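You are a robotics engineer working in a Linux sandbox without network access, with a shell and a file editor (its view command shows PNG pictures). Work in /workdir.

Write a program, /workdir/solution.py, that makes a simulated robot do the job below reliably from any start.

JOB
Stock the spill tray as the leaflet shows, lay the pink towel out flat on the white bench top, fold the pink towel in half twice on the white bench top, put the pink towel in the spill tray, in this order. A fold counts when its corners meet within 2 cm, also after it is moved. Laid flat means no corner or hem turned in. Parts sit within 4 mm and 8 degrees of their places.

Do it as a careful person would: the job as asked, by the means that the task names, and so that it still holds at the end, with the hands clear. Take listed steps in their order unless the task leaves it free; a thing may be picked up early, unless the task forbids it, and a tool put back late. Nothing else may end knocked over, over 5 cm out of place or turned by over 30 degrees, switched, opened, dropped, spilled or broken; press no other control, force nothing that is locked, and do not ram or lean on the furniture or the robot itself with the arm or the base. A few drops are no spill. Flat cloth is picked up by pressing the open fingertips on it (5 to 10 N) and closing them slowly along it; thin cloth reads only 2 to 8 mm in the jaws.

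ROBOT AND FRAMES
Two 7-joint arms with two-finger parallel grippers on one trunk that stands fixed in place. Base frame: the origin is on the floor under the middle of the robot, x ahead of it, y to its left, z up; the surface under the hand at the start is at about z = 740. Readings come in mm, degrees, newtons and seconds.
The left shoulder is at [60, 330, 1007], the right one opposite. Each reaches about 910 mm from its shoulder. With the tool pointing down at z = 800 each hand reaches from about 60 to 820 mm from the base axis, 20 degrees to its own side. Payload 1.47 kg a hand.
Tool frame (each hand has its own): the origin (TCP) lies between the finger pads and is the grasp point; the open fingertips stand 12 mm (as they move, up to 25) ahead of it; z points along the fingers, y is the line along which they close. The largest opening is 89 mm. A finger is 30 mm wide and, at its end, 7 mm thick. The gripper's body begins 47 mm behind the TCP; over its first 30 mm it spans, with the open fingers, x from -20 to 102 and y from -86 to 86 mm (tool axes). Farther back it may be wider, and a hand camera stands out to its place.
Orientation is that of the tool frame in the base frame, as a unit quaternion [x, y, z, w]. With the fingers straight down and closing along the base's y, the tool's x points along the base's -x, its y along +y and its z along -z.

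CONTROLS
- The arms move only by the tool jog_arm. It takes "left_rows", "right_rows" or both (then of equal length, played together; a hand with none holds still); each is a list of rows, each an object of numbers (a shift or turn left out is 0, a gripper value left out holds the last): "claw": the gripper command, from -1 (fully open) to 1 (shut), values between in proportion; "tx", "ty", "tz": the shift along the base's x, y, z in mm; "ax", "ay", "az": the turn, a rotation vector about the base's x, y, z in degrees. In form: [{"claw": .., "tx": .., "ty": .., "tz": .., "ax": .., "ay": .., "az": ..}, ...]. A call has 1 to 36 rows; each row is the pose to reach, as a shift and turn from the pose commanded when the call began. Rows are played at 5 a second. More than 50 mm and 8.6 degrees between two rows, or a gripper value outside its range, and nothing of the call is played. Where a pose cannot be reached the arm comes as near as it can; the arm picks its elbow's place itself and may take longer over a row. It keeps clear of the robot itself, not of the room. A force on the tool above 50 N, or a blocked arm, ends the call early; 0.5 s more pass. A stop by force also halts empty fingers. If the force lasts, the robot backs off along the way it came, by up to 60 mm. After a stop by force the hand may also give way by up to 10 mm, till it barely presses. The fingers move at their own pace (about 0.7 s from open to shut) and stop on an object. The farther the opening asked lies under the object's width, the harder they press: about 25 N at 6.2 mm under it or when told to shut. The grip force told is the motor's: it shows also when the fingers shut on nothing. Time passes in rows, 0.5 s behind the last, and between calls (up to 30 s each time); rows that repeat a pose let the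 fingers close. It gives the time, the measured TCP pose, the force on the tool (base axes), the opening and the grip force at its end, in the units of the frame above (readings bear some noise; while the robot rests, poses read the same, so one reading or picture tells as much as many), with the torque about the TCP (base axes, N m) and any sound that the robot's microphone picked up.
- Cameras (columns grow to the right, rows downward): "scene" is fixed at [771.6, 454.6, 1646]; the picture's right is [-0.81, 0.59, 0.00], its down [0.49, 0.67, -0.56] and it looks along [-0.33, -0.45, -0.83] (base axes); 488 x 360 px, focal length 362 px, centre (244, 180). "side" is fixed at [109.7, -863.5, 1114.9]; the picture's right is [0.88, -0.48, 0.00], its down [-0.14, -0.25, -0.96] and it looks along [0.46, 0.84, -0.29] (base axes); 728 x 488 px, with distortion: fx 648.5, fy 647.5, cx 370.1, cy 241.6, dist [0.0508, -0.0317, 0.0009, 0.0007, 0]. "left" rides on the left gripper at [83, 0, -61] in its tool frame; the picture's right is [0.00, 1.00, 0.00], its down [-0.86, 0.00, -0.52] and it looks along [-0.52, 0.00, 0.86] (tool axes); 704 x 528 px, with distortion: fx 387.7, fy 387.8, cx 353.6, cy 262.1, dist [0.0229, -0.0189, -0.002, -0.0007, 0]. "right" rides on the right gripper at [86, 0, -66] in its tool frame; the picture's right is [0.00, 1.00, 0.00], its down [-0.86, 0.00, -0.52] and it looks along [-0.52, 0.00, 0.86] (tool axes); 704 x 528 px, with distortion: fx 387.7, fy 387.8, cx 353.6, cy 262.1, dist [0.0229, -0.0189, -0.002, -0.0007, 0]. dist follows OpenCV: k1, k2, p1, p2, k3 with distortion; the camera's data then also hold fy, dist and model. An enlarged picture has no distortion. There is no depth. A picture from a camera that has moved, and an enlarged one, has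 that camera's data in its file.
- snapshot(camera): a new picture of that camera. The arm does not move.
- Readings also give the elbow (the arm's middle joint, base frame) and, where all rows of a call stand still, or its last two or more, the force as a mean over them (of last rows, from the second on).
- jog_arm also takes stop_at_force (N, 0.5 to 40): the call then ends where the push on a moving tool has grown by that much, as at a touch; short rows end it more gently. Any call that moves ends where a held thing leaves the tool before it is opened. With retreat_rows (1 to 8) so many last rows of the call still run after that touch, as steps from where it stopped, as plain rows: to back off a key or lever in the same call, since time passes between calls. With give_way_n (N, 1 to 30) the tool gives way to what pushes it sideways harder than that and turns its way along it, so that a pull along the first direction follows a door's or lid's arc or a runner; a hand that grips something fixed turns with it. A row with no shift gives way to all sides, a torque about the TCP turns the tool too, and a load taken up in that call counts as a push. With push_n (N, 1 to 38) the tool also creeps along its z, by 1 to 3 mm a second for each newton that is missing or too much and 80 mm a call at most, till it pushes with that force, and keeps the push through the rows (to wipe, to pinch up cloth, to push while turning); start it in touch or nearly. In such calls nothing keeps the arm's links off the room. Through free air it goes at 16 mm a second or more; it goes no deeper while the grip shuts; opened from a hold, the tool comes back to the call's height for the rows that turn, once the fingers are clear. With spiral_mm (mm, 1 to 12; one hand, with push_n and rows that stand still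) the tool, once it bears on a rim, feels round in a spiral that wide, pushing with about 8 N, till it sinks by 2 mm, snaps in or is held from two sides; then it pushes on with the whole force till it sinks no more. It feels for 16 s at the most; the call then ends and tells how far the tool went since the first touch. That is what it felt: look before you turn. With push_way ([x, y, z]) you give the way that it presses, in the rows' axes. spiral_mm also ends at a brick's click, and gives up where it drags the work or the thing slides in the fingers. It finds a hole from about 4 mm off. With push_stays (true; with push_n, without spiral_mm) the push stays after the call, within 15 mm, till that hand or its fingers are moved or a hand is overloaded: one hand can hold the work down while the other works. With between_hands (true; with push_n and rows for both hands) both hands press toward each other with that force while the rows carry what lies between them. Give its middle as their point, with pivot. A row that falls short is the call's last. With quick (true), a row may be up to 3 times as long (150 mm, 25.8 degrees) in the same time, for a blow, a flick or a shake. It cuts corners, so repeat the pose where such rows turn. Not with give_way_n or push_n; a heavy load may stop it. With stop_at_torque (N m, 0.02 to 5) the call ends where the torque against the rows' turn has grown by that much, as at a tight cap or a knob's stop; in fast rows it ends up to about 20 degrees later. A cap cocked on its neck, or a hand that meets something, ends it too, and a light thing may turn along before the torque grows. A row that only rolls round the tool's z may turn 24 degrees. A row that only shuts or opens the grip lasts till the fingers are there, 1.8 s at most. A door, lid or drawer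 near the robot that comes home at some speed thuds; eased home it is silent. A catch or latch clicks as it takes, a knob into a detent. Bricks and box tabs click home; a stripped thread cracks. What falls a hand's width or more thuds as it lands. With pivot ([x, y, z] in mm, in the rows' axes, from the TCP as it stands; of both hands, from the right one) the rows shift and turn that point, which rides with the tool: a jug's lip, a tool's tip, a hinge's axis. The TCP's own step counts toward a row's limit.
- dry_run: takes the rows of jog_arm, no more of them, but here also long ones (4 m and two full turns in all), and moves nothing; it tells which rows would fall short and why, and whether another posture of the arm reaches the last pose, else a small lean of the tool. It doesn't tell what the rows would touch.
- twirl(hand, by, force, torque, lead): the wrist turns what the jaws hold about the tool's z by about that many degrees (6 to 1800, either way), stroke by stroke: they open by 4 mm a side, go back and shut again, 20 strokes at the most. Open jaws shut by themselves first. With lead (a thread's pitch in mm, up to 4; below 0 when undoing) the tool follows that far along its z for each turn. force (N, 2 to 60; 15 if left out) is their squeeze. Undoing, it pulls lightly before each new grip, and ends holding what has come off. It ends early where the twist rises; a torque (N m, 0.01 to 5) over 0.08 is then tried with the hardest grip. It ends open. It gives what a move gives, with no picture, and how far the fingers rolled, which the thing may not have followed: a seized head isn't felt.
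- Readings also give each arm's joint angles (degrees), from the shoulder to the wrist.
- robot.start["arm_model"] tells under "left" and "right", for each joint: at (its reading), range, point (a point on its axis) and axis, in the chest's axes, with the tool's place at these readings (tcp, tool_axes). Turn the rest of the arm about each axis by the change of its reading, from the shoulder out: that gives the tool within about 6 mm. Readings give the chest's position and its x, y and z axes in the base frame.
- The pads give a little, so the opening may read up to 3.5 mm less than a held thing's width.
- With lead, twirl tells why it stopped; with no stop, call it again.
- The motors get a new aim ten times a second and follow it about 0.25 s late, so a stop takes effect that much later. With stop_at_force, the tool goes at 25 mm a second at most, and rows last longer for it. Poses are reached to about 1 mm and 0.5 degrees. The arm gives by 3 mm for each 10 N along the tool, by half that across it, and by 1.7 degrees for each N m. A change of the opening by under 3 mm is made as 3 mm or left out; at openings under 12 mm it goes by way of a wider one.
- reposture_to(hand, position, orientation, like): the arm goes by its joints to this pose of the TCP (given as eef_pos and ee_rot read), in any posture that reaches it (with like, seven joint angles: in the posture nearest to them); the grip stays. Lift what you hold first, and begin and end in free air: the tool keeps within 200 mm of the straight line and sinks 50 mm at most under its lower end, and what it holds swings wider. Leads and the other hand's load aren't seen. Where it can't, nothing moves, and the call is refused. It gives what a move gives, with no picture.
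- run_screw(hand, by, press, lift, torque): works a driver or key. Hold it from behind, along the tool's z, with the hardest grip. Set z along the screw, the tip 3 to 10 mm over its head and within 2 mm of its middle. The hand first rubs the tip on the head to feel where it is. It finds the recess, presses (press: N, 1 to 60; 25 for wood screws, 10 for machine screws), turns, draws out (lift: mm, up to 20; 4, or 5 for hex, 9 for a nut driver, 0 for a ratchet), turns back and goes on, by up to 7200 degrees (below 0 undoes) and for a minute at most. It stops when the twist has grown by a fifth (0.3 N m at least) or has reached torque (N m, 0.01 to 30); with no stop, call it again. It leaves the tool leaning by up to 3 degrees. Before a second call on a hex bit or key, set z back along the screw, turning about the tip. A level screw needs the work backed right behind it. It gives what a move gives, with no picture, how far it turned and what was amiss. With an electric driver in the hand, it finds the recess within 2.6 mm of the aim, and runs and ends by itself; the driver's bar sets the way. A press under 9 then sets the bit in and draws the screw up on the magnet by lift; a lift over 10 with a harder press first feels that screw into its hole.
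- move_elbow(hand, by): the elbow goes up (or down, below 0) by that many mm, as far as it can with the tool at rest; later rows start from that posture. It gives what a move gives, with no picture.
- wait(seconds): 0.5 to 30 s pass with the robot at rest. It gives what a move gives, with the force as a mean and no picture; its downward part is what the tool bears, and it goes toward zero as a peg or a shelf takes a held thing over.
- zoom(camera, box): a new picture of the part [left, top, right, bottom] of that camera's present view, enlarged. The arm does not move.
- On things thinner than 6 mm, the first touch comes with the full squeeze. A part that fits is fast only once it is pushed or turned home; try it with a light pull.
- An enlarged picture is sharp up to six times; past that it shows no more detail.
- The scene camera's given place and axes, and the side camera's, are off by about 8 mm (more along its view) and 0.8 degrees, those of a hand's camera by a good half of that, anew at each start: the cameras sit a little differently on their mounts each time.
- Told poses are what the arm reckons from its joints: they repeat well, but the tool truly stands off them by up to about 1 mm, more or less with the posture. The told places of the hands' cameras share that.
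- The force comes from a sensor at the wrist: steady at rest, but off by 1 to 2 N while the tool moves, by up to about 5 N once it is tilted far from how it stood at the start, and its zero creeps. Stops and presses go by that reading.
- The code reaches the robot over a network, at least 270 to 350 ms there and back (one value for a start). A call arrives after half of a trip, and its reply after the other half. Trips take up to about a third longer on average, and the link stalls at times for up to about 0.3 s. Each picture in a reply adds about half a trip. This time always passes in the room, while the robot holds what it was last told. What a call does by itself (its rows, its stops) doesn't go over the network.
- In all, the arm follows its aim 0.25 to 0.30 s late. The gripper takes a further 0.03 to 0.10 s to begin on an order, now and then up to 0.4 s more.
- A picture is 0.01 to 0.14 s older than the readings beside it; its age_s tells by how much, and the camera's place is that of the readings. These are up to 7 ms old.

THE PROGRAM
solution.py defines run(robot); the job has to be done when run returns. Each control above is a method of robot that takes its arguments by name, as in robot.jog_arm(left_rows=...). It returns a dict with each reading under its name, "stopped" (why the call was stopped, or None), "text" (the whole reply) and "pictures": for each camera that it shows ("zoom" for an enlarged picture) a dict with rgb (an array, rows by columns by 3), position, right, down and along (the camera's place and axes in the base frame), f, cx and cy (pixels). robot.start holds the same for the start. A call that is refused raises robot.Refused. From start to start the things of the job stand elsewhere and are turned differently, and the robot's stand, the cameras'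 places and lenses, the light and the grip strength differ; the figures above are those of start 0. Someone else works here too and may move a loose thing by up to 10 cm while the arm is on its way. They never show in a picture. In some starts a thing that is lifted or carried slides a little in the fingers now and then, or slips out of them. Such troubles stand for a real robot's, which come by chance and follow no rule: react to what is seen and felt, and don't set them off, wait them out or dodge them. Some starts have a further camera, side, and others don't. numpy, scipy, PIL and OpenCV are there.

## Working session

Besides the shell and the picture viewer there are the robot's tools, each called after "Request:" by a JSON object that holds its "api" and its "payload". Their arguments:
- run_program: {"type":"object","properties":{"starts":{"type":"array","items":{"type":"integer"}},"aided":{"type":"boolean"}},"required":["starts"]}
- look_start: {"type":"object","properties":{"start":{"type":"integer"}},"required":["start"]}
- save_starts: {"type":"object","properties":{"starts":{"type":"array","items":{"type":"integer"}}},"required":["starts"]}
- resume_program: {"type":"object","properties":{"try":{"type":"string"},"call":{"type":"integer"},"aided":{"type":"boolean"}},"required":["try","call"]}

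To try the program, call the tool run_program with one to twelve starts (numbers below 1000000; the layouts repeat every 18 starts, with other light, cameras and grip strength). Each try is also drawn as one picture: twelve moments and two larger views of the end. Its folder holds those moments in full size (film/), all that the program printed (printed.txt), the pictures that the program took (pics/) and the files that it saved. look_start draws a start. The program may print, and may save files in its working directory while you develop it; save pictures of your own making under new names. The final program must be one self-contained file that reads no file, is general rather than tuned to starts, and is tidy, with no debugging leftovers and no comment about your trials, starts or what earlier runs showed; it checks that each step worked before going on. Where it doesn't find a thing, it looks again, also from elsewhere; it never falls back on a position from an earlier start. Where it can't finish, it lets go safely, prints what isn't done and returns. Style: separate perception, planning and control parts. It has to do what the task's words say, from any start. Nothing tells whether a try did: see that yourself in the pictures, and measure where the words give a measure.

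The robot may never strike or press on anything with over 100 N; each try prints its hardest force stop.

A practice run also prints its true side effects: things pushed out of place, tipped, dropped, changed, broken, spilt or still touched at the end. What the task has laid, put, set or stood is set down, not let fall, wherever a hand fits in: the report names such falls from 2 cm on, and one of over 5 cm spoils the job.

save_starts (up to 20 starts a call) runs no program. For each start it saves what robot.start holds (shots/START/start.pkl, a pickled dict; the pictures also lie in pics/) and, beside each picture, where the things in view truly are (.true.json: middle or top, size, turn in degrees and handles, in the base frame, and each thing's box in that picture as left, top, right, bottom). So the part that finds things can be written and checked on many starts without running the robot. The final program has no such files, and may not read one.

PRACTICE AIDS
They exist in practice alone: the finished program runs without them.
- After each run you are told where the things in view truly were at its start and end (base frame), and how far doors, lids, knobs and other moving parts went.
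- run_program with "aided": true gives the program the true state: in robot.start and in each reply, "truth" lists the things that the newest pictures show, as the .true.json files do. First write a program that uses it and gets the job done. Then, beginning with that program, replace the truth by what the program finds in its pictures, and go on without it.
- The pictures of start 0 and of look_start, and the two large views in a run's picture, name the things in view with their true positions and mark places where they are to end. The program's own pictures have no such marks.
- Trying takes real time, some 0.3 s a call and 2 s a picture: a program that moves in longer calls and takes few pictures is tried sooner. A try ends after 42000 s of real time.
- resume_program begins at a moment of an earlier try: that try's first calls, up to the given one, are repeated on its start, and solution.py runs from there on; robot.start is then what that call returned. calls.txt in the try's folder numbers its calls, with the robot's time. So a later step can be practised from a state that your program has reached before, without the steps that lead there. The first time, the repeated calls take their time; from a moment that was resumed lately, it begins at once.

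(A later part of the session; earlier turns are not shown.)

```bash
cd /workdir; cat src/m_control.py src/p_bench.py src/q_stock.py
```

```text
# ======================================================================================
# Control
# ======================================================================================

FULL_OPENING = 89.0
ROWS_PER_SECOND = 5.0
ROWS_PER_CALL = 36
TURN_PER_ROW = 8.0
TURN_PER_CALL = 140.0
FELL_SHORT = "the arm fell short"


def claw_for(opening):
    return float(np.clip(1 - 2 * opening / FULL_OPENING, -1, 1))


class Rig:
    """The robot's arms, grippers and cameras, in terms of poses and views."""

    def __init__(self, robot):
        self.robot = robot
        self.reading = robot.start
        self.mounts = {hand: np.zeros(6) for hand in HANDS}
        self.whites = {}

    def call(self, control, **arguments):
        reply = getattr(self.robot, control)(**arguments)
        if "left_eef_pos" in reply:
            self.reading = reply
        return reply

    def pose(self, hand):
        pos = np.array(self.reading[f"{hand}_eef_pos"], float)
        axes = Rotation.from_quat(self.reading[f"{hand}_ee_rot"]).as_matrix()
        forearm = bearing(pos - self.reading[f"{hand}_elbow"])
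        wound = forearm + SIDE[hand] * (self.reading[f"{hand}_joint angles"][6] + 180.0)
        return Pose.from_axes(pos, axes, wound)

    def opening(self, hand):
        return self.reading[f"{hand}_opening"]

    def force(self, hand):
        return np.array(self.reading.get(f"{hand}_mean force", self.reading[f"{hand}_ft_force"]), float)

    def look(self, camera):
        picture = self.call("snapshot", camera=camera)["pictures"][camera]
        white = self.whites.setdefault(camera, white_of(picture["rgb"]))
        if camera in HANDS:
            return View(picture, white, self.mounts[camera], self.pose(camera), self.opening(camera))
        return View(picture, white)

    @staticmethod
    def row(start, pose, opening=None):
        turn = np.degrees(Rotation.from_matrix(pose.axes @ start.axes.T).as_rotvec())
        row = dict(zip(("tx", "ty", "tz", "ax", "ay", "az"), map(float, np.append(pose.pos - start.pos, turn))))
        if opening is not None:
            row["claw"] = claw_for(opening)
        return row

    def follow(self, paths, speed=220.0, openings=None, **options):
        """Take one or both hands through their waypoints, in step. Returns why it stopped early, or None."""
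        openings = openings or {}
        last = {hand: self.pose(hand) for hand in paths}
        steps = []
        for waypoints in zip(*paths.values()):
            goal = dict(zip(paths, waypoints))
            count = max(rows_between(last[hand], goal[hand], speed) for hand in paths)
            steps += [{h: last[h].toward(goal[h], (k + 1) / count) for h in paths} for k in range(count)]
            last = goal
        while steps:
            start = {hand: self.pose(hand) for hand in paths}
            count = 1
            while count < min(len(steps), ROWS_PER_CALL) and all(
                    turn_between(start[h], steps[count][h]) < TURN_PER_CALL for h in paths):
                count += 1
            rows = {f"{h}_rows": [self.row(start[h], step[h], openings.get(h)) for step in steps[:count]]
                    for h in paths}
            stopped = self.call("jog_arm", **rows, **options)["stopped"]
            if stopped:
                return stopped
            if not all(self.is_at(hand, steps[count - 1][hand], 12.0) for hand in paths):
                return FELL_SHORT
            steps = steps[count:]
        return None

    def move(self, hand, *waypoints, opening=None, **options):
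        return self.follow({hand: waypoints}, openings={hand: opening}, **options)

    def play(self, hand, poses, openings, repeat=1):
        """Go through poses that lie close together, each with its own opening and for so many rows."""
        start = self.pose(hand)
        rows = [self.row(start, pose, opening) for pose, opening in zip(poses, openings) for _ in range(repeat)]
        self.call("jog_arm", **{f"{hand}_rows": rows})

    def settle(self, hand, pose, tolerance=0.4):
        """Go the last little way to a pose."""
        for _ in range(2):
            if norm(self.pose(hand).pos - pose.pos) > tolerance:
                self.move(hand, pose, pose)

    def is_at(self, hand, pose, tolerance=6.0):
        now = self.pose(hand)
        return norm(now.pos - pose.pos) < tolerance and turn_between(now, pose) < 4

    def grip(self, openings):
        self.call("jog_arm", **{f"{hand}_rows": [{"claw": claw_for(opening)}] * 2 for hand, opening in openings.items()})

    def open_slowly(self, hands, opening):
        self.call("jog_arm", **{f"{hand}_rows": [{"claw": claw_for(step)} for step in np.linspace(
            min(self.opening(hand) + 10, opening), opening, 5)] for hand in hands})

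    def press(self, hands, openings, push, drifts=None):
        """Keep these hands pushing along their fingers while they go through the openings.
        A hand's drift is its level shift for each millimetre that it has opened."""
        def row(hand, opening):
            shift = max(opening - self.opening(hand), 0.0) * drifts[hand] if drifts else np.zeros(2)
            return {"claw": claw_for(opening), "tx": float(shift[0]), "ty": float(shift[1])}

        self.call("jog_arm", push_n=push, **{f"{hand}_rows": [row(hand, step) for step in openings] for hand in hands})

    def reposture(self, hand, pose):
        """Go by the joints, into the posture with the elbow up and the forearm untwisted."""
        outward = bearing(pose.pos - SHOULDER[hand])
        like = [-SIDE[hand] * outward, -15.0, 0.0, 110.0, 0.0, 85.0, SIDE[hand] * (pose.yaw - outward) - 180.0]
        try:
            self.call("reposture_to", hand=hand, position=[float(v) for v in pose.pos], like=[float(v) for v in like],
                      orientation=[float(v) for v in Rotation.from_matrix(pose.axes).as_quat()])
        except self.robot.Refused:
            self.move(hand, pose)


def rows_between(first, second, speed):
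    turns = Rotation.from_matrix([first.toward(second, share).axes for share in np.linspace(0, 1, 13)])
    fastest = 12 * np.degrees((turns[1:] * turns[:-1].inv()).magnitude().max())
    return int(np.ceil(max(norm(second.pos - first.pos) * ROWS_PER_SECOND / speed, fastest / TURN_PER_ROW, 1.0)))


# ======================================================================================
# The job: getting about and looking round
# ======================================================================================

def parking(hand):
    return Pose(np.array([340.0, 480.0 * SIDE[hand], HIGH_Z]), 200.0 * SIDE[hand])


class Worker:
    """Joins the rig and what is known of the bench."""

    def __init__(self, robot):
        self.rig = Rig(robot)
        self.world = World()

    def go(self, hand, goal, opening=None, load=None, but=()):
        """Take a hand to a pose, clear of all that is known. Returns why it stopped early, or None."""
        self.park(OTHER[hand])
        if load is None and self.rig.pose(hand).pos[2] > HIGH_Z - 10:
            self.swing_over(hand, goal)
        for last_try in (False, True):
            waypoints = route(hand, self.rig.pose(hand), goal, self.world, max(opening or 0.0, self.rig.opening(hand)),
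                              load, but)
            stopped = self.rig.move(hand, *waypoints, opening=opening, speed=220.0 if load is None else 110.0)
            if stopped != FELL_SHORT or last_try:
                return stopped
            self.swing_over(hand, goal)

    def swing_over(self, hand, goal):
        """Come to high above a pose, in the arm's easiest posture."""
        self.rise(hand)
        self.rig.reposture(hand, drawn_in(hand, goal.at_z(max(HIGH_Z, goal.pos[2]))))

    def rise(self, hand):
        pose = self.rig.pose(hand)
        if pose.pos[2] < HIGH_Z - 10:
            self.rig.move(hand, drawn_in(hand, pose.at_z(min(pose.pos[2] + 100, HIGH_Z))),
                          drawn_in(hand, pose.at_z(HIGH_Z)))

    def park(self, hand):
        if not self.rig.is_at(hand, parking(hand)):
            self.rise(hand)
            self.rig.reposture(hand, parking(hand))

    def look_from_above(self, hand, pose):
        self.park(OTHER[hand])
        self.rise(hand)
        if self.rig.is_at(hand, parking(hand)) or self.rig.move(hand, pose, opening=FULL_OPENING):
            self.rig.reposture(hand, pose)
        if self.rig.opening(hand) < FULL_OPENING - 5:
            self.rig.grip({hand: FULL_OPENING})
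        return self.rig.look(hand)

    def find_tray(self):
        """The tray's rough place, seen from above; the scene camera tells where to look first."""
        hint = self.world.tray or spot_tray(self.rig.look("scene"))
        spots = ([hint.xy] if hint else []) + [np.array([480.0, y]) for y in (-300.0, -30.0, -560.0)]
        for _ in range(7):
            xy = spots.pop(0) if spots else np.array([480.0, -300.0])
            middle = at_height(xy, TRAY_TOP)
            view = self.look_from_above("right", viewing("right", middle, 430, middle_yaw("right", middle), slant=25))
            tray = spot_tray(view)
            if tray is not None and norm(tray.xy - xy) < 50:
                return fit_tray([view], tray, hiding=replace(self.world, tray=tray).stocked_solids())[0]
            if tray is not None:
                spots.insert(0, tray.xy)
        raise Trouble("the tray was not found")

    def calibrate_right(self):
        """See the tray from all round with the right hand, which gives its place and the camera's mount."""
        for _ in range(3):
            tray = self.find_tray()
            middle = at_height(tray.xy, TRAY_TOP)
            views = [self.look_from_above("right", viewing("right", middle, height,
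                                                           middle_yaw("right", middle) + turn, aside, slant))
                     for turn, height, aside, slant in ((-125, 420, 110, 20), (-45, 350, -90, 18),
                                                        (45, 430, -120, 24), (125, 350, 90, 18))]
            places = [place for place in (spot_tray(view, tray) for view in views) if place is not None]
            if len(places) < 3:
                continue
            rough = Place(np.median([p.xy for p in places], 0),
                          tray.yaw + np.median([wrap(p.yaw - tray.yaw) for p in places]))
            tray, mount, share = fit_tray(views, rough, free_mount=True)
            if share > 0.5:
                self.world.tray, self.rig.mounts["right"] = tray, mount
                return views
        raise Trouble("the tray could not be measured")

    def calibrate_left(self):
        """The left camera's mount, from the tray's known place."""
        middle = at_height(self.world.tray.xy, TRAY_TOP)
        views = [self.look_from_above("left", aiming("left", middle + shift, middle, twist, slant))
                 for shift, twist, slant in (([-30, 260, 330], 22, 20), ([-90, 170, 290], -22, 20))]
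        rough = spot_tray(views[-1], self.world.tray)
        if rough is not None and norm(rough.xy - self.world.tray.xy) < 22:
            _, mount, share = fit_tray(views, self.world.tray, place_doubt=0.0, free_mount=True)
            if share > 0.45:
                self.rig.mounts["left"] = mount
                return views
        return None

    def survey(self):
        """Calibrate the hand cameras and find everything on the bench."""
        for hand in HANDS:
            self.park(hand)
        for _ in range(3):
            views = self.calibrate_right()
            more = self.calibrate_left()
            if more:
                break
        else:
            raise Trouble("the left camera could not be calibrated")
        views += more + self.sweep("left") + [self.rig.look("scene")]
        self.world.leaflet = spot_leaflet(views, self.world.tray)
        self.world.front_x = spot_front_edge(views[:-1], self.world.tray)
        if self.world.leaflet is None or self.world.front_x is None:
            raise Trouble("the leaflet or the bench's edge was not found")
        self.note_things(views)

    def sweep(self, hand):
        """Pictures of a hand's half of the bench."""
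        views = []
        for y in (170.0, 460.0):
            pos = np.array([540.0, SIDE[hand] * y, 1130.0])
            views.append(self.look_from_above(hand, drawn_in(hand, Pose(pos, SIDE[hand] * 270.0))))
        return views

    def note_things(self, views, items=KIT, fallen=False):
        """Take the towel and these items to be where most of the pictures agree that they are."""
        world = self.world
        cloths = [cloth for cloth in map(spot_cloth, views) if cloth is not None and cloth.is_whole]
        if cloths:
            world.towel = hull_of(cloths[0].outline)
        for item in items:
            votes = [(score ** 3 * (1.0 if view.hand_pose else 0.5), index, frame) for index, view in enumerate(views)
                     for score, frame in spot_item(view, item, world.levels_at, fallen)[:3] if score > 0.55]
            support = [weight + sum({i: w for w, i, f in reversed(votes) if norm(f.pos - frame.pos) < 40}.values())
                       for weight, _, frame in votes]
            if votes:
                world.loose[item] = votes[int(np.argmax(support))][2]


# ======================================================================================
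# The job: stocking the tray
# ======================================================================================

PECKS = 2.3 * np.array([(0, 0), (1, 0), (-1, 0), (0, 1), (0, -1), (1, 1), (-1, -1), (1, -1), (-1, 1), (2, 0), (-2, 0)])


class Stocker:
    def __init__(self, worker):
        self.worker, self.rig, self.world = worker, worker.rig, worker.world

    def stock(self, item):
        """Seat an item in its pocket; if it cannot be taken for that as it is, first set it where it can."""
        for _ in range(14):
            if item in self.world.stocked:
                return
            if item not in self.world.loose:
                self.search(item)
            direct = grasps(self.world, "right", item, self.world.loose[item], for_pocket=True)
            if not direct:
                if not self.shift(item):
                    self.make_room(item)
                continue
            grasp = self.take(item, direct[0], True)
            if grasp is not None:
                self.seat(item, grasp)
        raise Trouble(f"the {item.name} is not in its pocket")

    def shift(self, item):
        """Have either hand set the item down in a better place. False if neither can get at it."""
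        options = [grasp for hand in HANDS for grasp in grasps(self.world, hand, item, self.world.loose[item])]
        grasp = self.take(item, min(options, key=lambda option: option.cost), False) if options else None
        if grasp is not None:
            self.relay(item, grasp)
        return bool(options)

    def make_room(self, item):
        """Set aside a neighbour of an item that no hand can get at; failing that, have it looked for again."""
        loose = self.world.loose
        distances = {other: norm(frame.pos - loose[item].pos) for other, frame in loose.items() if other != item}
        if not any(self.shift(other) for other in sorted(distances, key=distances.get) if distances[other] < 170):
            del loose[item]

    def search(self, item):
        for hand in sorted(HANDS, key=lambda h: self.rig.is_at(h, parking(h))):
            self.worker.note_things(self.worker.sweep(hand) + [self.rig.look("scene")], [item], fallen=True)
            if item in self.world.loose:
                return
        raise Trouble(f"the {item.name} was not found")

    def measure(self, hand, item):
        """Look at an item from where the hand is and note it as stocked, loose or lost. Returns a loose one's pose."""
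        view = self.rig.look(hand)
        self.world.loose.pop(item, None)
        self.follow_others(view)
        if is_seated(view, item, self.world.pocket(item)):
            self.world.stocked.append(item)
            return None
        for score, frame in spot_item(view, item, self.world.levels_at, fallen=True)[:3]:
            share = score - 0.05
            if frame.is_upright:
                frame, share = fit_top(view, item, frame)
            if score > 0.55 and share > 0.5:
                self.world.loose[item] = frame
                return frame
        return None

    def follow_others(self, view):
        """Note where loose items that the picture shows clearly have been moved to."""
        for item, before in self.world.loose.items():
            for score, frame in spot_item(view, item, self.world.levels_at, fallen=True)[:1]:
                if score > 0.8 and 12 < norm(item_middle(item, frame) - item_middle(item, before)) < 130:
                    self.world.loose[item] = frame

    def take(self, item, grasp, for_pocket):
        """Look, close in and grip. Returns the grasp as made, or None if the item was not as expected."""
        hand, expected = grasp.hand, self.world.loose[item]
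        self.worker.go(hand, grasp.backed_off(LOOK_BACK), FULL_OPENING)
        frame = self.measure(hand, item)
        if frame is None or norm(frame.pos - expected.pos) > 20:
            return None
        options = [option for option in grasps(self.world, hand, item, frame, for_pocket)
                   if turn_between(option.pose, grasp.pose) < 25]
        if not options:
            return None
        grasp = min(options, key=lambda option: turn_between(option.pose, grasp.pose))
        self.rig.move(hand, grasp.backed_off(LOOK_BACK), grasp.backed_off(item.height - item.grip_height + 36.0))
        again = self.measure(hand, item)
        if again is not None and norm(item_middle(item, again) - item_middle(item, frame)) < 7:
            if not self.rig.move(hand, grasp.pose, opening=grasp.opening, stop_at_force=7):
                self.rig.settle(hand, grasp.pose)
                self.rig.grip({hand: grasp.width + 6})
                self.rig.grip({hand: grasp.width - 7})
                if self.holds(grasp):
                    return grasp
            self.rig.grip({hand: grasp.opening})
        self.rig.move(hand, grasp.backed_off(LOOK_BACK))
        return None

    def holds(self, grasp):
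        return abs(self.rig.opening(grasp.hand) - grasp.width + 0.5) < 3.5

    def carry(self, item, grasp, goal):
        """Take the held item to a pose. If it is lost on the way, rise and look for it."""
        self.worker.go(grasp.hand, goal, load=grasp.held.to_base(item_solid(item)), but=[item])
        return self.still_holds(item, grasp)

    def still_holds(self, item, grasp):
        if self.holds(grasp):
            return True
        pose = self.rig.pose(grasp.hand)
        self.rig.move(grasp.hand, drawn_in(grasp.hand, pose.shifted(60 * UP)), opening=grasp.opening)
        self.worker.look_from_above(grasp.hand, viewing(grasp.hand, at_height(pose.pos, BENCH_Z), 400, pose.yaw))
        self.measure(grasp.hand, item)
        return False

    def as_held(self, item, grasp):
        """The grasp as it now is, seen by the hand's camera."""
        return replace(grasp, pose=self.rig.pose(grasp.hand),
                       held=spot_in_hand(self.rig.look(grasp.hand), item, grasp.held))

    def relay(self, item, grasp):
        """Set the held item down where the right hand can take it better."""
        hand = grasp.hand
        goal = next(relay_poses(self.world, item, grasp), grasp.pose)
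        if not self.carry(item, grasp, goal.shifted(50 * UP)):
            return
        self.rig.move(hand, goal.shifted(-12 * UP), stop_at_force=3, speed=25)
        if self.still_holds(item, grasp):
            self.rig.grip({hand: grasp.opening})
            grasp = replace(grasp, pose=self.rig.pose(hand))
            frame = grasp.pose.carrying(grasp.held)
            self.world.loose[item] = resting(item, item_middle(item, frame)[:2], frame.axes)
            self.rig.move(hand, grasp.backed_off(LOOK_BACK))

    def check_tray(self, item, grasp):
        """Refine the tray's place from a picture past the held item. False if the tray is no longer there."""
        view = self.rig.look("right")
        hiding = self.world.stocked_solids() + [view.hand_pose.carrying(grasp.held).to_base(item_solid(item))]
        tray = refine_tray(view, self.world.tray, hiding)
        self.world.tray = tray or self.world.tray
        return tray is not None

    def bring_to_pocket(self, item, grasp):
        """Bring the held item over its pocket, along the rack's free part. Returns the grasp as it then is, or None."""
        over = pocket_pose(self.world, item).shifted((TRAY_TOP - TRAY_FLOOR + 50) * UP)
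        if not self.carry(item, grasp, over.shifted(35 * heading(self.world.tray.yaw))):
            return None
        if not self.check_tray(item, grasp):
            self.relay(item, replace(grasp, pose=self.rig.pose("right")))
            self.world.tray = self.worker.find_tray()
            return None
        self.rig.move("right", pocket_pose(self.world, item).at_z(over.pos[2]), speed=60)
        return self.as_held(item, grasp) if self.still_holds(item, grasp) else None

    def seat(self, item, grasp):
        """Put the held item in its pocket and look at it there; if it will not go in, set it down again."""
        now = self.bring_to_pocket(item, grasp)
        if now is None:
            return
        swung = now.held.axes[:, 2] @ grasp.held.axes[:, 2] < 0.999
        if swung or not self.insert(item, grasp):
            if self.still_holds(item, now):
                self.relay(item, replace(now, pose=self.rig.pose("right")))
            return
        self.rig.grip({"right": grasp.width + 16})
        self.rig.move("right", self.rig.pose("right").at_z(TRAY_FLOOR + item.grip_height + LOOK_BACK + 15))
        self.rig.grip({"right": FULL_OPENING})
        self.measure("right", item)

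    def insert(self, item, grasp):
        """Lower the item till it bears; while that is on the pocket's rim, lift it and try beside. False if in vain."""
        seated = pocket_pose(self.world, item)
        over = z = self.rig.pose("right").pos[2]
        for offset in PECKS:
            goal = seated.shifted(turn2(self.world.tray.yaw) @ offset)
            self.rig.move("right", self.rig.pose("right").at_z(z), goal.at_z(z), goal.at_z(z), speed=40)
            self.rig.move("right", goal.shifted(-6 * UP), stop_at_force=4, speed=25)
            pose = self.rig.pose("right")
            if not self.holds(grasp):
                return True
            if pose.pos[2] < goal.pos[2] + 12 or pose.carrying(self.as_held(item, grasp).held).pos[2] < TRAY_FLOOR + 14:
                return True
            z = pose.pos[2] + 6
        self.rig.move("right", self.rig.pose("right").at_z(over))
        return False
```

```bash
cd /workdir; cat src/h_plan.py src/b_things.py; cat dev/x_spy.py dev/x_towel.py dev/x_all.py dev/res.sh dev/x_res.py dev/obs.py dev/sq.py
```

```text
# ======================================================================================
# Planning: what is where, reach and clearance
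# ======================================================================================

SHOULDER = {hand: np.array([60.0, 330.0 * SIDE[hand], 1007.0]) for hand in HANDS}
ARM_SPAN = (150.0, 634.0)
WRIST_BEHIND_TCP, WRIST_OFFSET = 247.0, 76.0
CAMERA_IN_TOOL = np.array([85.0, 0.0, -63.0])
HIGH_Z = 1100.0
ROOM_TO_SLIDE = 30.0


@dataclass
class World:
    """What is known of the things on the bench."""
    tray: Place = None
    leaflet: Place = None
    front_x: float = None
    towel: np.ndarray = None
    loose: dict = field(default_factory=dict)
    stocked: list = field(default_factory=list)

    @property
    def well(self):
        return self.tray.to_base(rectangle(WELL_SIZE, WELL_CENTRE))

    def pocket(self, item):
        """The item's pose when it is seated."""
        return Frame(self.tray.to_base([item.pocket_x, POCKET_Y, TRAY_FLOOR]), turn3(self.tray.yaw * UP))

    def stocked_solids(self):
        return [self.pocket(item).to_base(item_solid(item)) for item in self.stocked]

    def solids(self, but=(), towel=True, tray=True):
        found = [frame.to_base(item_solid(item)) for item, frame in self.loose.items() if item not in but]
        found += self.stocked_solids() + [self.leaflet.to_base(leaflet_solid())]
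        if tray:
            found += tray_parts(self.tray)
        if towel and self.towel is not None:
            found.append(prism(self.towel, BENCH_Z, BENCH_Z + 60))
        return found

    def levels_at(self, xy):
        """The heights at which a thing about here could rest; none if it is off the bench or out of reach."""
        if (xy[0] < self.front_x - 25 or min(norm(xy - SHOULDER[hand][:2]) for hand in HANDS) > 880
                or outside_by(rectangle(LEAFLET_FOOT), self.leaflet.to_local(xy))[0] < -15):
            return []
        on_tray = self.tray.to_local(xy)
        if outside_by(rectangle(TRAY_SIZE), on_tray)[0] < 0:
            return [TRAY_FLOOR] + [TRAY_TOP] * int(on_tray[1] > 35)
        if self.towel is not None and outside_by(self.towel, xy)[0] < -15:
            return [BENCH_Z, BENCH_Z + 20, BENCH_Z + 40]
        return [BENCH_Z]


class Obstacles:
    def __init__(self, solids):
        self.faces = [np.unique(ConvexHull(solid).equations.round(4), axis=0) for solid in solids]

    def gap(self, points):
        """The least distance from these points to any obstacle, or a little less."""
        points = np.reshape(points, (-1, 3))
        return min((float((points @ f[:, :3].T + f[:, 3]).max(1).min()) for f in self.faces), default=np.inf)


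class Relief:
    """How high a point has to be, over each spot of the bench, to keep a margin from all that stands there."""

    def __init__(self, solids, margin=18.0):
        self.grid = LevelMap((-200, -1100), (1300, 1100), margin / 3)
        self.tops = np.full(self.grid.points.shape[:2], BENCH_Z + margin)
        disc = cv2.getStructuringElement(cv2.MORPH_ELLIPSE, (7, 7))
        for solid in solids:
            near = cv2.dilate(self.grid.fill(hull_of(solid[:, :2])).astype(np.uint8), disc) > 0
            faces = ConvexHull(solid).equations
            faces = faces[faces[:, 2] > 0.1]
            tops = ((margin - faces[:, 3] - self.grid.points[near] @ faces[:, :2].T) / faces[:, 2]).min(1)
            self.tops[near] = np.maximum(self.tops[near], tops)

    def lift(self, points):
        """How far these points have to rise, all together, to be clear."""
        cells = np.clip(np.round(self.grid.to_cells(points)).astype(int), 0, np.array(self.tops.shape[::-1]) - 1)
        return float((self.tops[cells[..., 1], cells[..., 0]] - points[..., 2]).max())


def block(xs, ys, zs, spacing=15.0):
    axes = [np.linspace(low, high, int(np.ceil(abs(high - low) / spacing)) + 1) for low, high in (xs, ys, zs)]
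    return np.stack(np.meshgrid(*axes), -1).reshape(-1, 3)


def hand_points(opening):
    """Points that fill a hand, in its tool frame."""
    half = opening / 2
    parts = [block((-20, 20), (-half - 42, half + 42), (-77, -47)), block((60, 104), (-24, 24), (-85, -47)),
             block((-65, 65), (-65, 65), (-300, -90), 33.0)]
    for side in (-1, 1):
        parts.append(block((-15, 15), (side * half, side * (half + 11)), (-20, fingertip_lead(opening))))
        parts.append(block((-15, 15), (side * half, side * (half + 26)), (-47, -25)))
    return np.vstack(parts)


def in_reach(hand, pose):
    fingers = pose.axes[:, 2]
    to_shoulder = SHOULDER[hand] - (pose.pos - WRIST_BEHIND_TCP * fingers)
    along = to_shoulder @ fingers
    span = np.hypot(along, norm(to_shoulder - along * fingers) - WRIST_OFFSET)
    return ARM_SPAN[0] < span < ARM_SPAN[1]


def middle_yaw(hand, xy):
    """The yaw at which the wrist has the most play."""
    return bearing(np.asarray(xy)[:2] - SHOULDER[hand][:2]) + SIDE[hand] * 172.0


def wound(hand, xy, yaw):
    """This yaw as the wrist would count it at that place."""
    return middle_yaw(hand, xy) + wrap(yaw - middle_yaw(hand, xy))


def can_take(hand, pose):
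    return in_reach(hand, pose) and abs(pose.yaw - middle_yaw(hand, pose.pos)) < 152.0


def route(hand, start, goal, world, opening, load=None, but=()):
    """Waypoints from one pose to another: up, across at the lowest clear height, and down.

    A load is kept high enough to slide in the fingers, over the bench, and round tall things if that is not far.
    """
    relief = Relief(world.solids(but))
    shares = np.linspace(0, 1, 41)
    turned = [start.toward(goal, share).axes for share in shares]
    offsets = np.array([hand_points(opening) @ axes.T for axes in turned])
    if load is not None:
        offsets = np.hstack([offsets, [load @ axes.T - ROOM_TO_SLIDE * UP for axes in turned]])
    way = (goal.pos - start.pos)[:2]
    best = (np.inf, None)
    for aside in (0,) if load is None else (0, 50, -50, 100, -100, 160, -160, 220, -220):
        via = start.toward(goal, 0.5).shifted(aside * across(unit(way)))
        track = np.array([np.interp(shares, [0, 0.5, 1], [start.pos[k], via.pos[k], goal.pos[k]]) for k in (0, 1)]).T
        z = relief.lift(offsets + at_height(track, 0.0)[:, None])
        cost = 5 * z + np.hypot(norm(way), 2 * aside)
        if cost < best[0] and (aside == 0 or in_reach(hand, via.at_z(z)) and via.pos[0] > world.front_x + 50):
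            best = (cost, [pose.at_z(max(z, pose.pos[2])) for pose in (start, via, goal)])
    return [drawn_in(hand, pose) for pose in best[1]] + [goal]


def drawn_in(hand, pose):
    """The pose, moved level toward the shoulder until the arm reaches it."""
    way = unit((SHOULDER[hand] - pose.pos)[:2])
    for shift in np.arange(0.0, 400.0, 5.0):
        if in_reach(hand, pose.shifted(shift * way)):
            return pose.shifted(shift * way)
    return pose


def viewing(hand, point, height, yaw, aside=0.0, slant=17.0):
    """A pose whose camera is that high over the point and has it in the clear part of its picture."""
    forward = heading(yaw)
    eye = np.asarray(point)[:2] - height * np.tan(np.radians(slant)) * forward + aside * across(forward)
    pos = at_height(eye + CAMERA_IN_TOOL[0] * forward, point[2] + height + CAMERA_IN_TOOL[2])
    return drawn_in(hand, Pose(pos, wound(hand, pos, yaw)))


def aiming(hand, pos, point, twist=0.0, slant=17.0):
    """A pose at pos that leans toward a far point, to have it in the clear part of its picture."""
    way = np.asarray(point) - pos
    lean = max(np.degrees(np.arctan2(norm(way[:2]) + 60.0, 60.0 - way[2])) - slant, 0.0)
    return drawn_in(hand, Pose(np.array(pos, float), wound(hand, pos, bearing(way) + twist), lean * unit(way[:2])))


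# ======================================================================================
# Planning: moving the items
# ======================================================================================

LOOK_BACK = 115.0
LEANS = (0, 10, -10, 18, -18, 26, -26, 34, 42)


@dataclass(frozen=True)
class Grasp:
    """A hand's pose on an item; held is the item's pose in the tool frame."""
    hand: str
    pose: Pose
    width: float
    held: Frame
    cost: float = 0.0

    @property
    def opening(self):
        return min(self.width + 34.0, 89.0)

    def backed_off(self, distance):
        return self.pose.shifted(-distance * self.pose.axes[:, 2])

    def pose_for(self, frame, near_yaw):
        """The hand's pose that brings the held item to this pose."""
        axes = frame.axes @ self.held.axes.T
        return Pose.from_axes(frame.pos - axes @ self.held.pos, axes, near_yaw)


def upright_holds(item, frame, leans):
    """Place, yaw, lean, width and cost of each way to hold an upright item."""
    if item.is_round:
        sides = [(yaw, item.size[0]) for yaw in np.arange(0.0, 360.0, 15.0)]
    else:
        sides = [(frame.yaw + 90 * k, item.size[(k + 1) % 2]) for k in range(4)]
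    return [(frame.to_base((item.grip_height + abs(lean) / 4) * UP), yaw, lean, width, abs(lean) + 10 * (lean < 0))
            for (yaw, width), lean in itertools.product(sides, leans)]


def lying_holds(item, frame):
    """The same for a lying item: from its top end at a slant, to stand it up, or else from above, to turn it."""
    level = frame.to_base(item_solid(item))[:, 2].min()
    width = item.size[-1 if abs(frame.axes[2, 0]) > 0.7 else 0]
    ways = [(0.62, 0, -52, 0), (0.62, 0, -44, 10)]
    ways += [(share, turn, lean, 100 - lean / 3 + 50 * abs(share - 0.5))
             for share in (0.3, 0.5, 0.66) for turn in (0, 180) for lean in (0, -15, -30)]
    spots = [frame.to_base(way[0] * item.height * UP) for way in ways]
    return [(at_height(spot, max(spot[2], level + 30)), frame.yaw + turn, lean, width, cost)
            for spot, (_, turn, lean, cost) in zip(spots, ways)]


def grasps(world, hand, item, frame, for_pocket=False):
    """Ways for a hand to take an item, best first; for the pocket, only those from straight above that fit it."""
    hard = Obstacles(world.solids(but=[item], towel=False))
    soft = Obstacles(world.solids(but=[item]))
    if frame.is_upright:
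        holds = upright_holds(item, frame, (0,) if for_pocket else LEANS)
    else:
        holds = [] if for_pocket else lying_holds(item, frame)
    found = []
    for pos, yaw, lean, width, cost in holds:
        pose = Pose(pos, wound(hand, pos, yaw), lean * heading(yaw))
        grasp = Grasp(hand, pose, width, pose.relative(frame))
        if for_pocket and width != item.size[-1]:
            continue
        if not all(can_take(hand, p) for p in (pose, pose.shifted(60 * UP), grasp.backed_off(LOOK_BACK))):
            continue
        swept = np.array([grasp.backed_off(d).to_base(hand_points(grasp.opening)) for d in (0, 30, 70, LOOK_BACK)])
        gap = hard.gap(swept)
        if gap > 4:
            cost += 2 * max(25 - gap, 0) + max(10 - soft.gap(swept), 0) + abs(pose.yaw - middle_yaw(hand, pos)) / 40
            found.append(replace(grasp, cost=cost))
    return sorted(found, key=lambda grasp: grasp.cost)


def pocket_pose(world, item):
    """The right hand's pose with the item seated: fingers across the rack, camera where it has most room."""
    pos = world.pocket(item).to_base(item.grip_height * UP)
    obstacles = Obstacles(world.solids(but=[item], towel=False, tray=False))
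    options = []
    for turn in (180.0, 0.0):
        pose = Pose(pos, wound("right", pos, world.tray.yaw + turn))
        if can_take("right", pose):
            options.append((obstacles.gap(pose.to_base(hand_points(item.size[-1] + 16))), pose))
    if not options:
        raise Trouble(f"the pocket of the {item.name} is out of reach")
    return max(options, key=lambda option: min(option[0], 7.0))[1]


def relay_poses(world, item, grasp):
    """Poses that set the held item down free on the bench, within the right hand's reach, best first.

    It is set upright if the hand can lean that far, and else laid with its top toward that hand's shoulder.
    """
    axes = grasp.pose.carrying(grasp.held).axes
    righting = turn_onto(axes[:, 2], UP)
    can_stand = (righting @ grasp.pose.axes)[2, 2] < -0.62
    others = [hull_of(solid[:, :2]) for solid in world.solids(but=[item], tray=False) + [tray_solid(world.tray)]]
    spots = LevelMap((world.front_x + 70, -420), (720, 330), 20.0).points.reshape(-1, 2)
    room = np.min([outside_by(outline, spots) for outline in others], 0) - (item.radius if can_stand else 90)
    way = np.linalg.norm(spots - grasp.pose.pos[:2], axis=1)
    obstacles = Obstacles(world.solids(but=[item], towel=False))
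    points = hand_points(grasp.opening)
    for index in np.argsort(way / 12 - np.minimum(room, 75)):
        xy = spots[index]
        if room[index] < 15 or not in_reach("right", Pose(at_height(xy + 12 * unit(xy), 940.0), 0.0)):
            continue
        first = 0.0 if can_stand else bearing(SHOULDER["right"][:2] - xy) - bearing(axes[:, 2])
        for turn in first + np.array([0, -30, 30, -60, 60, -90, 90]):
            goal = resting(item, xy, turn3(turn * UP) @ (righting @ axes if can_stand else axes))
            pose = grasp.pose_for(goal, middle_yaw(grasp.hand, xy))
            if (can_take(grasp.hand, pose) and in_reach(grasp.hand, pose.shifted(100 * UP))
                    and pose.to_base(points)[:, 2].min() > BENCH_Z + 2
                    and obstacles.gap([pose.shifted(z * UP).to_base(points) for z in (0, 50, 100)]) > 12):
                yield pose
                break

# ======================================================================================
# The things of the job
# ======================================================================================

@dataclass(frozen=True)
class Tint:
    hue: float
    spread: float
    least_saturation: float


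YELLOW = Tint(46, 9, 0.42)
PINK = Tint(345, 13, 0.19)


@dataclass(frozen=True)
class Item:
    """A part of the kit: a cylinder (one size) or a box (two), and its pocket along the tray's rack.

    Its mark tells its top end: a height, and the HSV channel that is lower there than at the mirrored height.
    """
    name: str
    tint: Tint
    size: tuple
    height: float
    pocket_x: float
    grip_height: float
    mark: tuple
    tinted_size: tuple
    tinted_from: float = 0.0

    @property
    def is_round(self):
        return len(self.size) == 1

    @property
    def radius(self):
        return self.size[0] / 2 if self.is_round else norm(self.size) / 2


def cross_section(size, centre=(0.0, 0.0)):
    return circle(size[0], centre) if len(size) == 1 else rectangle(size, centre)


# In the order of the leaflet's steps.
KIT = (
    Item("disinfectant bottle", Tint(3, 8, 0.45), (40,), 112, -96.0, 70, (104, 2), (24,), 96),
    Item("absorbent shaker", Tint(127, 27, 0.22), (48,), 90, -41.0, 64, (83, 2), (48.6,)),
    Item("glove pack", Tint(275, 28, 0.22), (28, 46), 85, 8.5, 62, (64, 1), (28, 46)),
    Item("waste bag roll", Tint(23, 9, 0.42), (32,), 95, 51.0, 66, (66, 1), (32,)),
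< truncated lines 340-400 >
...xes)


def tray_solid(tray, grow=0.0):
    return tray.to_base(prism(rectangle(np.add(TRAY_SIZE, 2 * grow)), BENCH_Z, TRAY_TOP))


def tray_parts(tray):
    """The tray's rack and walls as convex solids."""
    width, depth = TRAY_SIZE
    rack = depth / 2 - WELL_CENTRE[1] - WELL_SIZE[1] / 2
    sides = [rectangle((width, rack), (0, (depth - rack) / 2)), rectangle((width, 5), (0, 2.5 - depth / 2)),
             rectangle((5, depth), (width / 2 - 2.5, 0)), rectangle((5, depth), (2.5 - width / 2, 0))]
    return [tray.to_base(prism(side, BENCH_Z, TRAY_TOP)) for side in sides]


def fingertip_lead(opening):
    """How far the fingertips stand ahead of the TCP; they advance as the fingers close."""
    return float(np.interp(opening, [0, 20, 40, 60, 75, 89], [25, 24.7, 23, 19.8, 16.3, 12]))


def finger_solids(opening):
    """The pads and knuckles of both fingers, as convex solids in the tool frame."""
    half, lead = opening / 2, fingertip_lead(opening)
    parts = [((-15, 15), (half, half + 7), (lead - 62, lead)), ((-8, 8), (half + 7, half + 15), (lead - 62, lead - 7)),
             ((-17, 17), (half + 3, half + 36), (-80, lead - 43)), ((-17, 17), (0, 86), (-85, -62))]
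    return [np.array(list(itertools.product(*part)), float) * [1, side, 1] for part in parts for side in (-1, 1)]


import pickle, time, traceback
np.set_printoptions(suppress=True, linewidth=200, precision=1)
class Spy:
    """Development wrapper: keeps the truth and the pictures."""
    def __init__(self, robot):
        self._r=robot; self.start=robot.start; self.Refused=robot.Refused; self.T={}; self.n=0; self.data=[]; self.reading=robot.start; self.rig=None; self.real={}; self.t0=time.time()
        self._note(robot.start)
    def _note(self,r):
        for t in r.get('truth',[]):
            if 'centre' in t: self.T[t['name']]=t
    def __getattr__(self,name):
        def f(**k):
            t0=time.time(); r=getattr(self._r,name)(**k); self.n+=1; self._note(r); self.real[name]=self.real.get(name,0)+time.time()-t0
            if 'left_eef_pos' in r: self.reading=r
            if r.get('stopped'): print('  [%d] stopped: %s'%(self.n,r['stopped'][:90]))
            for c,p in r.get('pictures',{}).items():
                cam=k.get('camera',c)
                self.data.append(dict(tag=str(self.n),cam=cam,pic=p,truth=r.get('truth',[]),white=None if self.rig is None else self.rig.whites.get(cam),mount=None if self.rig is None or cam not in HANDS else self.rig.mounts[cam].copy(),reading={a:b for a,b in self.reading.items() if a not in('pictures','truth','text')}))
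            return r
        return f
    def dump(self): print('REAL',round(time.time()-self.t0),{k:round(v) for k,v in self.real.items()},len(self.data),'pics'); pickle.dump(self.data,open('data.pkl','wb'))
    def err(self,name,place,period=360):
        t=self.T.get(name)
        return None if t is None or place is None else '%s %.1f z%d tilt%d'%((place.xy-t['centre'][:2]).round(1),wrap(place.yaw-t['yaw'],period),t['foot_top_z'][0],t['tilt'])
    def ferr(self,item,f):
        t=self.T.get(item.name)
        return None if t is None or f is None else '%s %.1f %s | z%d tilt%d'%((item_middle(item,f)-t['centre']).round(1),0 if item.is_round else wrap(f.yaw-t['yaw'],90),'up' if f.is_upright else 'LYING %d'%f.yaw,t['foot_top_z'][0],t['tilt'])
def trace(spy,obj,name,show=lambda r,*a,**k:r):
    f=getattr(obj,name) if not isinstance(obj,dict) else obj[name]
    def g(*a,**k):
        r=f(*a,**k); print('  [%d t%d] %s'%(spy.n,spy.reading['time'],name),show(r,*a,**k)); return r
    if isinstance(obj,dict): obj[name]=g
    else: setattr(obj,name,g)
def trace_stock(spy,w,st):
    def inh(it):
        t=spy.T.get(it.name); return t and ((w.rig.pose('right').to_local(t['centre'])-[0,0,it.grip_height-it.height/2]).round(1),t['tilt'])
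    trace(spy,st,'measure',lambda r,h,it:(h,it.name[:8],spy.ferr(it,r)))
    trace(spy,st,'search',lambda r,it:spy.ferr(it,w.world.loose.get(it)))
    trace(spy,st,'take',lambda r,it,g,fp:(g.hand,r is not None,'lean',round(norm(g.pose.lean)),fp))
    trace(spy,st,'relay',lambda r,it,g:spy.ferr(it,w.world.loose.get(it)))
    trace(spy,st,'as_held',lambda r,it,g:((r.held.pos-g.held.pos).round(1),'true',inh(it)))
    trace(spy,st,'insert',lambda r,it,g:(r,(w.rig.pose('right').pos-pocket_pose(w.world,it).pos).round(1)))
    trace(spy,st.seat.__func__.__globals__,'refine_tray',lambda r,*a:spy.err('spill tray',r))
    trace(spy,st.seat.__func__.__globals__,'fit_tray',lambda r,*a,**k:round(float(r[2]),2))
    trace(spy,st,'make_room')
    f=w.rig.follow
    def follow(paths,*a,**k):
        r=f(paths,*a,**k)
        if r==FELL_SHORT: print('  [%d] FELL SHORT'%spy.n,{h:(w.rig.pose(h).pos.round(),p[-1].pos.round(),round(p[-1].yaw),w.rig.reading[h+'_joint angles']) for h,p in paths.items()},[b for a,b in w.rig.reading.items() if 'reach' in a])
        return r
    w.rig.follow=follow
def do_stock(spy,w):
    st=Stocker(w); trace_stock(spy,w,st)
    w.survey()
    print('mounts',{h:w.rig.mounts[h].round(2).tolist() for h in HANDS},'tray',spy.err('spill tray',w.world.tray),'leaf',spy.err('leaflet',w.world.leaflet),w.world.front_x,w.rig.reading['time'])
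    for it,p in w.world.loose.items(): print('  ',it.name,spy.ferr(it,p))
    for it in KIT:
        st.stock(it); print('STOCKED',it.name,spy.ferr(it,w.world.pocket(it)),w.rig.reading['time'],spy.n)
    print('STATE',[[*map(float,p.xy.round(1)),round(float(p.yaw),1)] for p in (w.world.tray,w.world.leaflet)]+[w.world.front_x,[w.rig.mounts[h].round(2).tolist() for h in HANDS],[[round(float(x),3) for x in w.rig.whites[h]] for h in HANDS]])
def corners(spy): return np.array(spy.T['pink towel']['own_corners']) if 'pink towel' in spy.T else np.zeros((4,3))
def tinfo(spy):
    t=spy.T.get('pink towel')
    if not t: return ''
    c=corners(spy); d=np.linalg.norm(c[:,None,:2]-c[None,:,:2],axis=2)
    return 'open %.2f top %d z%s d01,12,23,30,02,13 %s'%(t['lies_open'],t['top_z'],(c[:,2]-743).astype(int).tolist(),[int(d[a,b]) for a,b in((0,1),(1,2),(2,3),(3,0),(0,2),(1,3))])
def rel(spy,way):
    c=corners(spy); c=c[np.argsort(c[:,2])]; A=np.array([way,across(way)]).T
    if np.ptp(c[:,:2]@A,axis=0).max()<90: return ' REL %s'%((c[1:,:2]-c[0,:2])@A).round().astype(int).tolist()
    lo,hi=c[:2],c[2:]; lo=lo[np.argsort(lo[:,1])]; hi=hi[np.argsort(hi[:,1])]; A[:,1]*=np.sign(A[1,1])
    return ' REL %s'%((hi-lo)[:,:2]@A).round().astype(int).tolist()
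def which(spy,xy):
    d=np.linalg.norm(corners(spy)[:,:2]-xy[:2],axis=1); return '%d@%d'%(d.argmin(),d.min())
def trace_towel(spy,w,f):
    H=f.hands; G=f.finish.__func__.__globals__
    inwell=lambda r:outside_by(w.world.well,r.middle)[0]<0
    def obs(r,folds=0,*a):
        c=r.corners(); sides=np.linalg.norm(np.roll(c,-1,0)-c,axis=1)
        return 'f%d cover %.2f mid %s ang %d sides %s mis %s dbt %s | %s'%(folds,r.cover,r.middle.astype(int),wrap(bearing(c[1]-c[0])-90,180),sides.round().astype(int),np.array(r.misfit(TOWEL_SHAPES[folds][0])).round().astype(int),np.sort([t.doubt for t in r.tips()])[:4].max(initial=0).round(1),tinfo(spy)+(rel(spy,f.fold_ways[folds-1] if not inwell(r) else heading(w.world.tray.yaw)*np.sign(heading(w.world.tray.yaw)@(corners(spy).mean(0)[:2]-r.middle)))+(' well %.0f %s'%(outside_by(w.world.well,r.outline).max(),(w.world.tray.to_local(r.middle)-WELL_CENTRE).round()) if inwell(r) else '') if folds else ''))
    trace(spy,H,'observe',obs)
    g=H.take
    def take(cloth,poses,pinch):
        tags={h:which(spy,p.pos) for h,p in poses.items()}; print('[%d] AIM'%spy.n,[p.pos[:2].round().tolist() for p in poses.values()])
        try: r=g(cloth,poses,pinch)
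        except Mishap: print('  [%d] take FAILED'%spy.n,tags,{h:w.rig.pose(h).pos.round() for h in poses}); raise
        print('  [%d] take'%spy.n,tags,{h[0]:(r[h].astype(int).tolist(),w.rig.opening(h)) for h in poses}); return r
    H.take=take
    p0=w.rig.press
    def press(hands,*a):
        p0(hands,*a)
        if min(w.rig.opening(h) for h in hands)<3 or len(hands)==1: print('  [%d] press'%spy.n,{h[0]:(w.rig.opening(h),w.rig.pose(h).pos[2],w.rig.force(h)[2]) for h in hands})
    w.rig.press=press
    trace(spy,H,'stretch',lambda r,room,hold,span:('span',round(r),'side',hold.side))
    trace(spy,H,'scoop',lambda r,*a:(w.rig.opening('right'),w.rig.force('right')[2])); trace(spy,H,'let_go',lambda r,*a:'')
    trace(spy,f,'shake_out',lambda r,*a:''); trace(spy,f,'recover',lambda r,*a:'')
    c0=H.carry
    def carry(paths,*a):
        try: c0(paths,*a)
        except Mishap: print('  [%d] carry LOST'%spy.n,{h[0]:(w.rig.opening(h),w.rig.pose(h).pos.round(),p[-1].pos.round()) for h,p in paths.items()}); raise
    H.carry=carry
def do_towel(spy,w):
    f=Folder(w); trace_towel(spy,w,f); G=f.finish.__func__.__globals__; G['MOST_GOES']=15
    p0=f.put_in_tray
    def put(*a):
        r=p0(*a)
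        if r: f.spread=lambda *a:1/0
        return r
    f.put_in_tray=put
    f.finish(); print('DONE',spy.n,tinfo(spy))
def snap(rig,point,half=110,cams=('side','scene')):
    for cam in cams:
        if cam not in FIXED:
            try: FIXED[cam]=View(rig.robot._r.snapshot(camera=cam)['pictures'][cam],np.ones(3))
            except Exception: FIXED[cam]=None
        v=FIXED[cam]
        if v is None: continue
        px=v.project(np.array(point,float)); r=half/v.pixel_size(point); h,w_=v.rgb.shape[:2]
        box=[max(px[0]-r*1.3,0),max(px[1]-r,0),min(px[0]+r*1.3,w_),min(px[1]+r,h)]
        if box[2]-box[0]>10 and box[3]-box[1]>10: rig.call('zoom',camera=cam,box=[int(b) for b in box]); return
FIXED={}
def run(robot):
    import sys; sys.stdout=open('log.txt','w',buffering=1)
    spy=Spy(robot); w=Worker(spy); spy.rig=w.rig
    try:
        do_stock(spy,w); print('TOWEL from',spy.n); do_towel(spy,w)
        for h in HANDS: w.park(h)
    except Exception: traceback.print_exc(file=sys.stdout)
    spy.dump()
#!/bin/bash
# res.sh run "python lines to run with spy,w,rig,f"  -> builds a program that resumes with that run's known state
cd /workdir
{ echo "STATE=$(grep -h '^STATE' runs/$1/log.txt | head -1 | cut -c7-)"
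cat <<'PY'
def run(robot):
    import sys; sys.stdout=open('log.txt','w',buffering=1)
    spy=Spy(robot); w=Worker(spy); spy.rig=rig=w.rig; print('STATE',STATE)
    w.world=World(Place(np.array(STATE[0][:2]),STATE[0][2]),Place(np.array(STATE[1][:2]),STATE[1][2]),STATE[2],None,{},list(KIT))
    rig.mounts.update({'left':np.array(STATE[3][0]),'right':np.array(STATE[3][1])})
    rig.whites.update({h:np.float32(x) for h,x in zip(HANDS,STATE[4])} if len(STATE)>4 else {})
    w.world.towel=rectangle((200,300),(STATE[2]+200,100))
    f=Folder(w); trace_towel(spy,w,f)
    try:
PY
echo "${2:-f.finish()}" | sed 's/^/        /'
cat <<'PY'
        print('DONE',spy.n,tinfo(spy))
    except Exception: traceback.print_exc(file=sys.stdout)
    spy.dump()
PY
} > dev/x_res.py
dev/build.sh dev/x_spy.py dev/x_towel.py dev/x_carry.py dev/x_res.py
STATE=[[438.9, -262.8, -84.7], [728.0, -194.0, -96.0], 220.0, [[0.06, -0.15, 0.25, -2.9, 3.27, 1.56], [-0.04, 0.02, 0.38, 7.61, 3.69, -0.31]]]
def run(robot):
    import sys; sys.stdout=open('log.txt','w',buffering=1)
    spy=Spy(robot); w=Worker(spy); spy.rig=rig=w.rig; print('STATE',STATE)
    w.world=World(Place(np.array(STATE[0][:2]),STATE[0][2]),Place(np.array(STATE[1][:2]),STATE[1][2]),STATE[2],None,{},list(KIT))
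    rig.mounts.update({'left':np.array(STATE[3][0]),'right':np.array(STATE[3][1])})
    rig.whites.update({h:np.float32(x) for h,x in zip(HANDS,STATE[4])} if len(STATE)>4 else {})
    w.world.towel=rectangle((200,300),(STATE[2]+200,100))
    f=Folder(w); trace_towel(spy,w,f)
    try:
        H=f.hands; room=Room(w.world)
        c=H.observe(0); f.notes=[([270,-30],3)]; f.spread(room,c); H.observe(0)
        print('DONE',spy.n,tinfo(spy))
    except Exception: traceback.print_exc(file=sys.stdout)
    spy.dump()
"""obs.py cols RUN[:first-last] ... : the towel from above at each observation, with true corners and takes"""
import sys,re,os
exec(open('/workdir/dev/t3.py').read().split("if __name__")[0])
ims=[]
for a in sys.argv[2:]:
    run,_,rng=a.partition(':'); lo,hi=map(int,(rng or '0-99999').split('-'))
    d=pickle.load(open(f'/workdir/runs/{run}/data.pkl','rb')); log=open(f'/workdir/runs/{run}/log.txt').read()
    for n in re.findall(r'\[(\d+) t\d+\] observe',log):
        if not lo<=int(n)<=hi: continue
        e=[x for x in d if int(x['tag'])<=int(n) and x['cam'] in HANDS][-1]; v=dview(e,e['mount']); t=tdict(e['truth']).get('pink towel')
        if not t: continue
        m=np.array(t['centre'][:2]); S=260; k=float(os.environ.get("K",0.42)); g=np.arange(-S,S,1/k); X,Y=np.meshgrid(-g,-g,indexing='ij')
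        P=np.stack([X+m[0],Y+m[1],np.full(X.shape,746.)],-1); im=sample(v.rgb,v.project(P))[...,::-1].copy()
        im=np.clip((im.astype(float)-40)*1.35,0,255).astype(np.uint8)
        px=lambda p:(int((m[1]-p[1]+S)*k),int((m[0]-p[0]+S)*k))
        for i,c in enumerate(t['own_corners']): cv2.circle(im,px(c),2,(255,0,0),-1); cv2.putText(im,str(i),px(c),0,0.45,(255,0,0),1)
        for p in re.findall(r'\[%s\] AIM (.*)'%n,log):
            for q in eval(p): cv2.drawMarker(im,px(q),(0,160,0),cv2.MARKER_CROSS,12,2)
        cv2.putText(im,f"{run.split(chr(116))[-1]}:{n}",(3,14),0,0.5,(0,110,255),2); ims.append(im)
c=int(sys.argv[1]); ims+=[np.zeros_like(ims[0])]*(-len(ims)%c)
cv2.imwrite('/workdir/view/a.png',np.vstack([np.hstack(ims[i:i+c]) for i in range(0,len(ims),c)]))
"""sq.py runs : one compact line per start of the towel steps"""
import re,sys,glob
for run in [r for a in sys.argv[1:] for r in sorted(glob.glob('/workdir/runs/'+a),key=lambda r:int(r.split('start')[1]))]:
    log=open(run+'/log.txt').read(); out=[]
    for l in log[log.find('STATE'):].splitlines():
        m=re.search(r'\[(\d+) t\d+\] observe f(\d) cover (\S+).*sides \[(.*?)\] mis \[(.*?)\] dbt (\S+)',l)
        if m:
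            rel=re.search(r'REL (.*)',l); c=float(m[3])
            out.append('\n   @%s f%s %s m%s %s'%(m[1],m[2],','.join(m[4].split()),','.join(m[5].split()),rel[1].replace(' ','') if rel else '') if m[2]!='0' else '@%s:%s'%(m[1],m[3][1:] if c<1 else m[3])+('(m%s d%s)'%(','.join(m[5].split()),m[6]) if c>0.93 else '')); continue
        m=re.search(r'take( FAILED)? \{(.*?)\}',l)
        if m: out.append(('FAIL' if m[1] else '')+'['+' '.join(re.findall(r"'(\d@\d+)'",m[2]))+']'); continue
        m=re.search(r"stretch \('span', (\d+), 'side', (\S)",l)
        if m: out.append('s'+m[1]+('-' if m[2]=='-' else '+')); continue
        if 'shake_out' in l: out.append('TRAIL')
        elif 'LOST' in l: out.append('LOST'+''.join(re.findall(r"'(\w)': \(0\.",l)))
        elif 'scoop' in l and ' t' in l: out.append('scoop'+l.split('scoop')[1].split(',')[0][2:])
        elif re.search(r"press \{'\w': \(0\.",l): out.append('miss')
        elif re.search('Error|Trouble|Refused|DONE',l) and not l.startswith('  '): out.append(l[:60] if 'DONE' not in l else 'DONE')
    print(run.split('start')[1]+':',*out)
```

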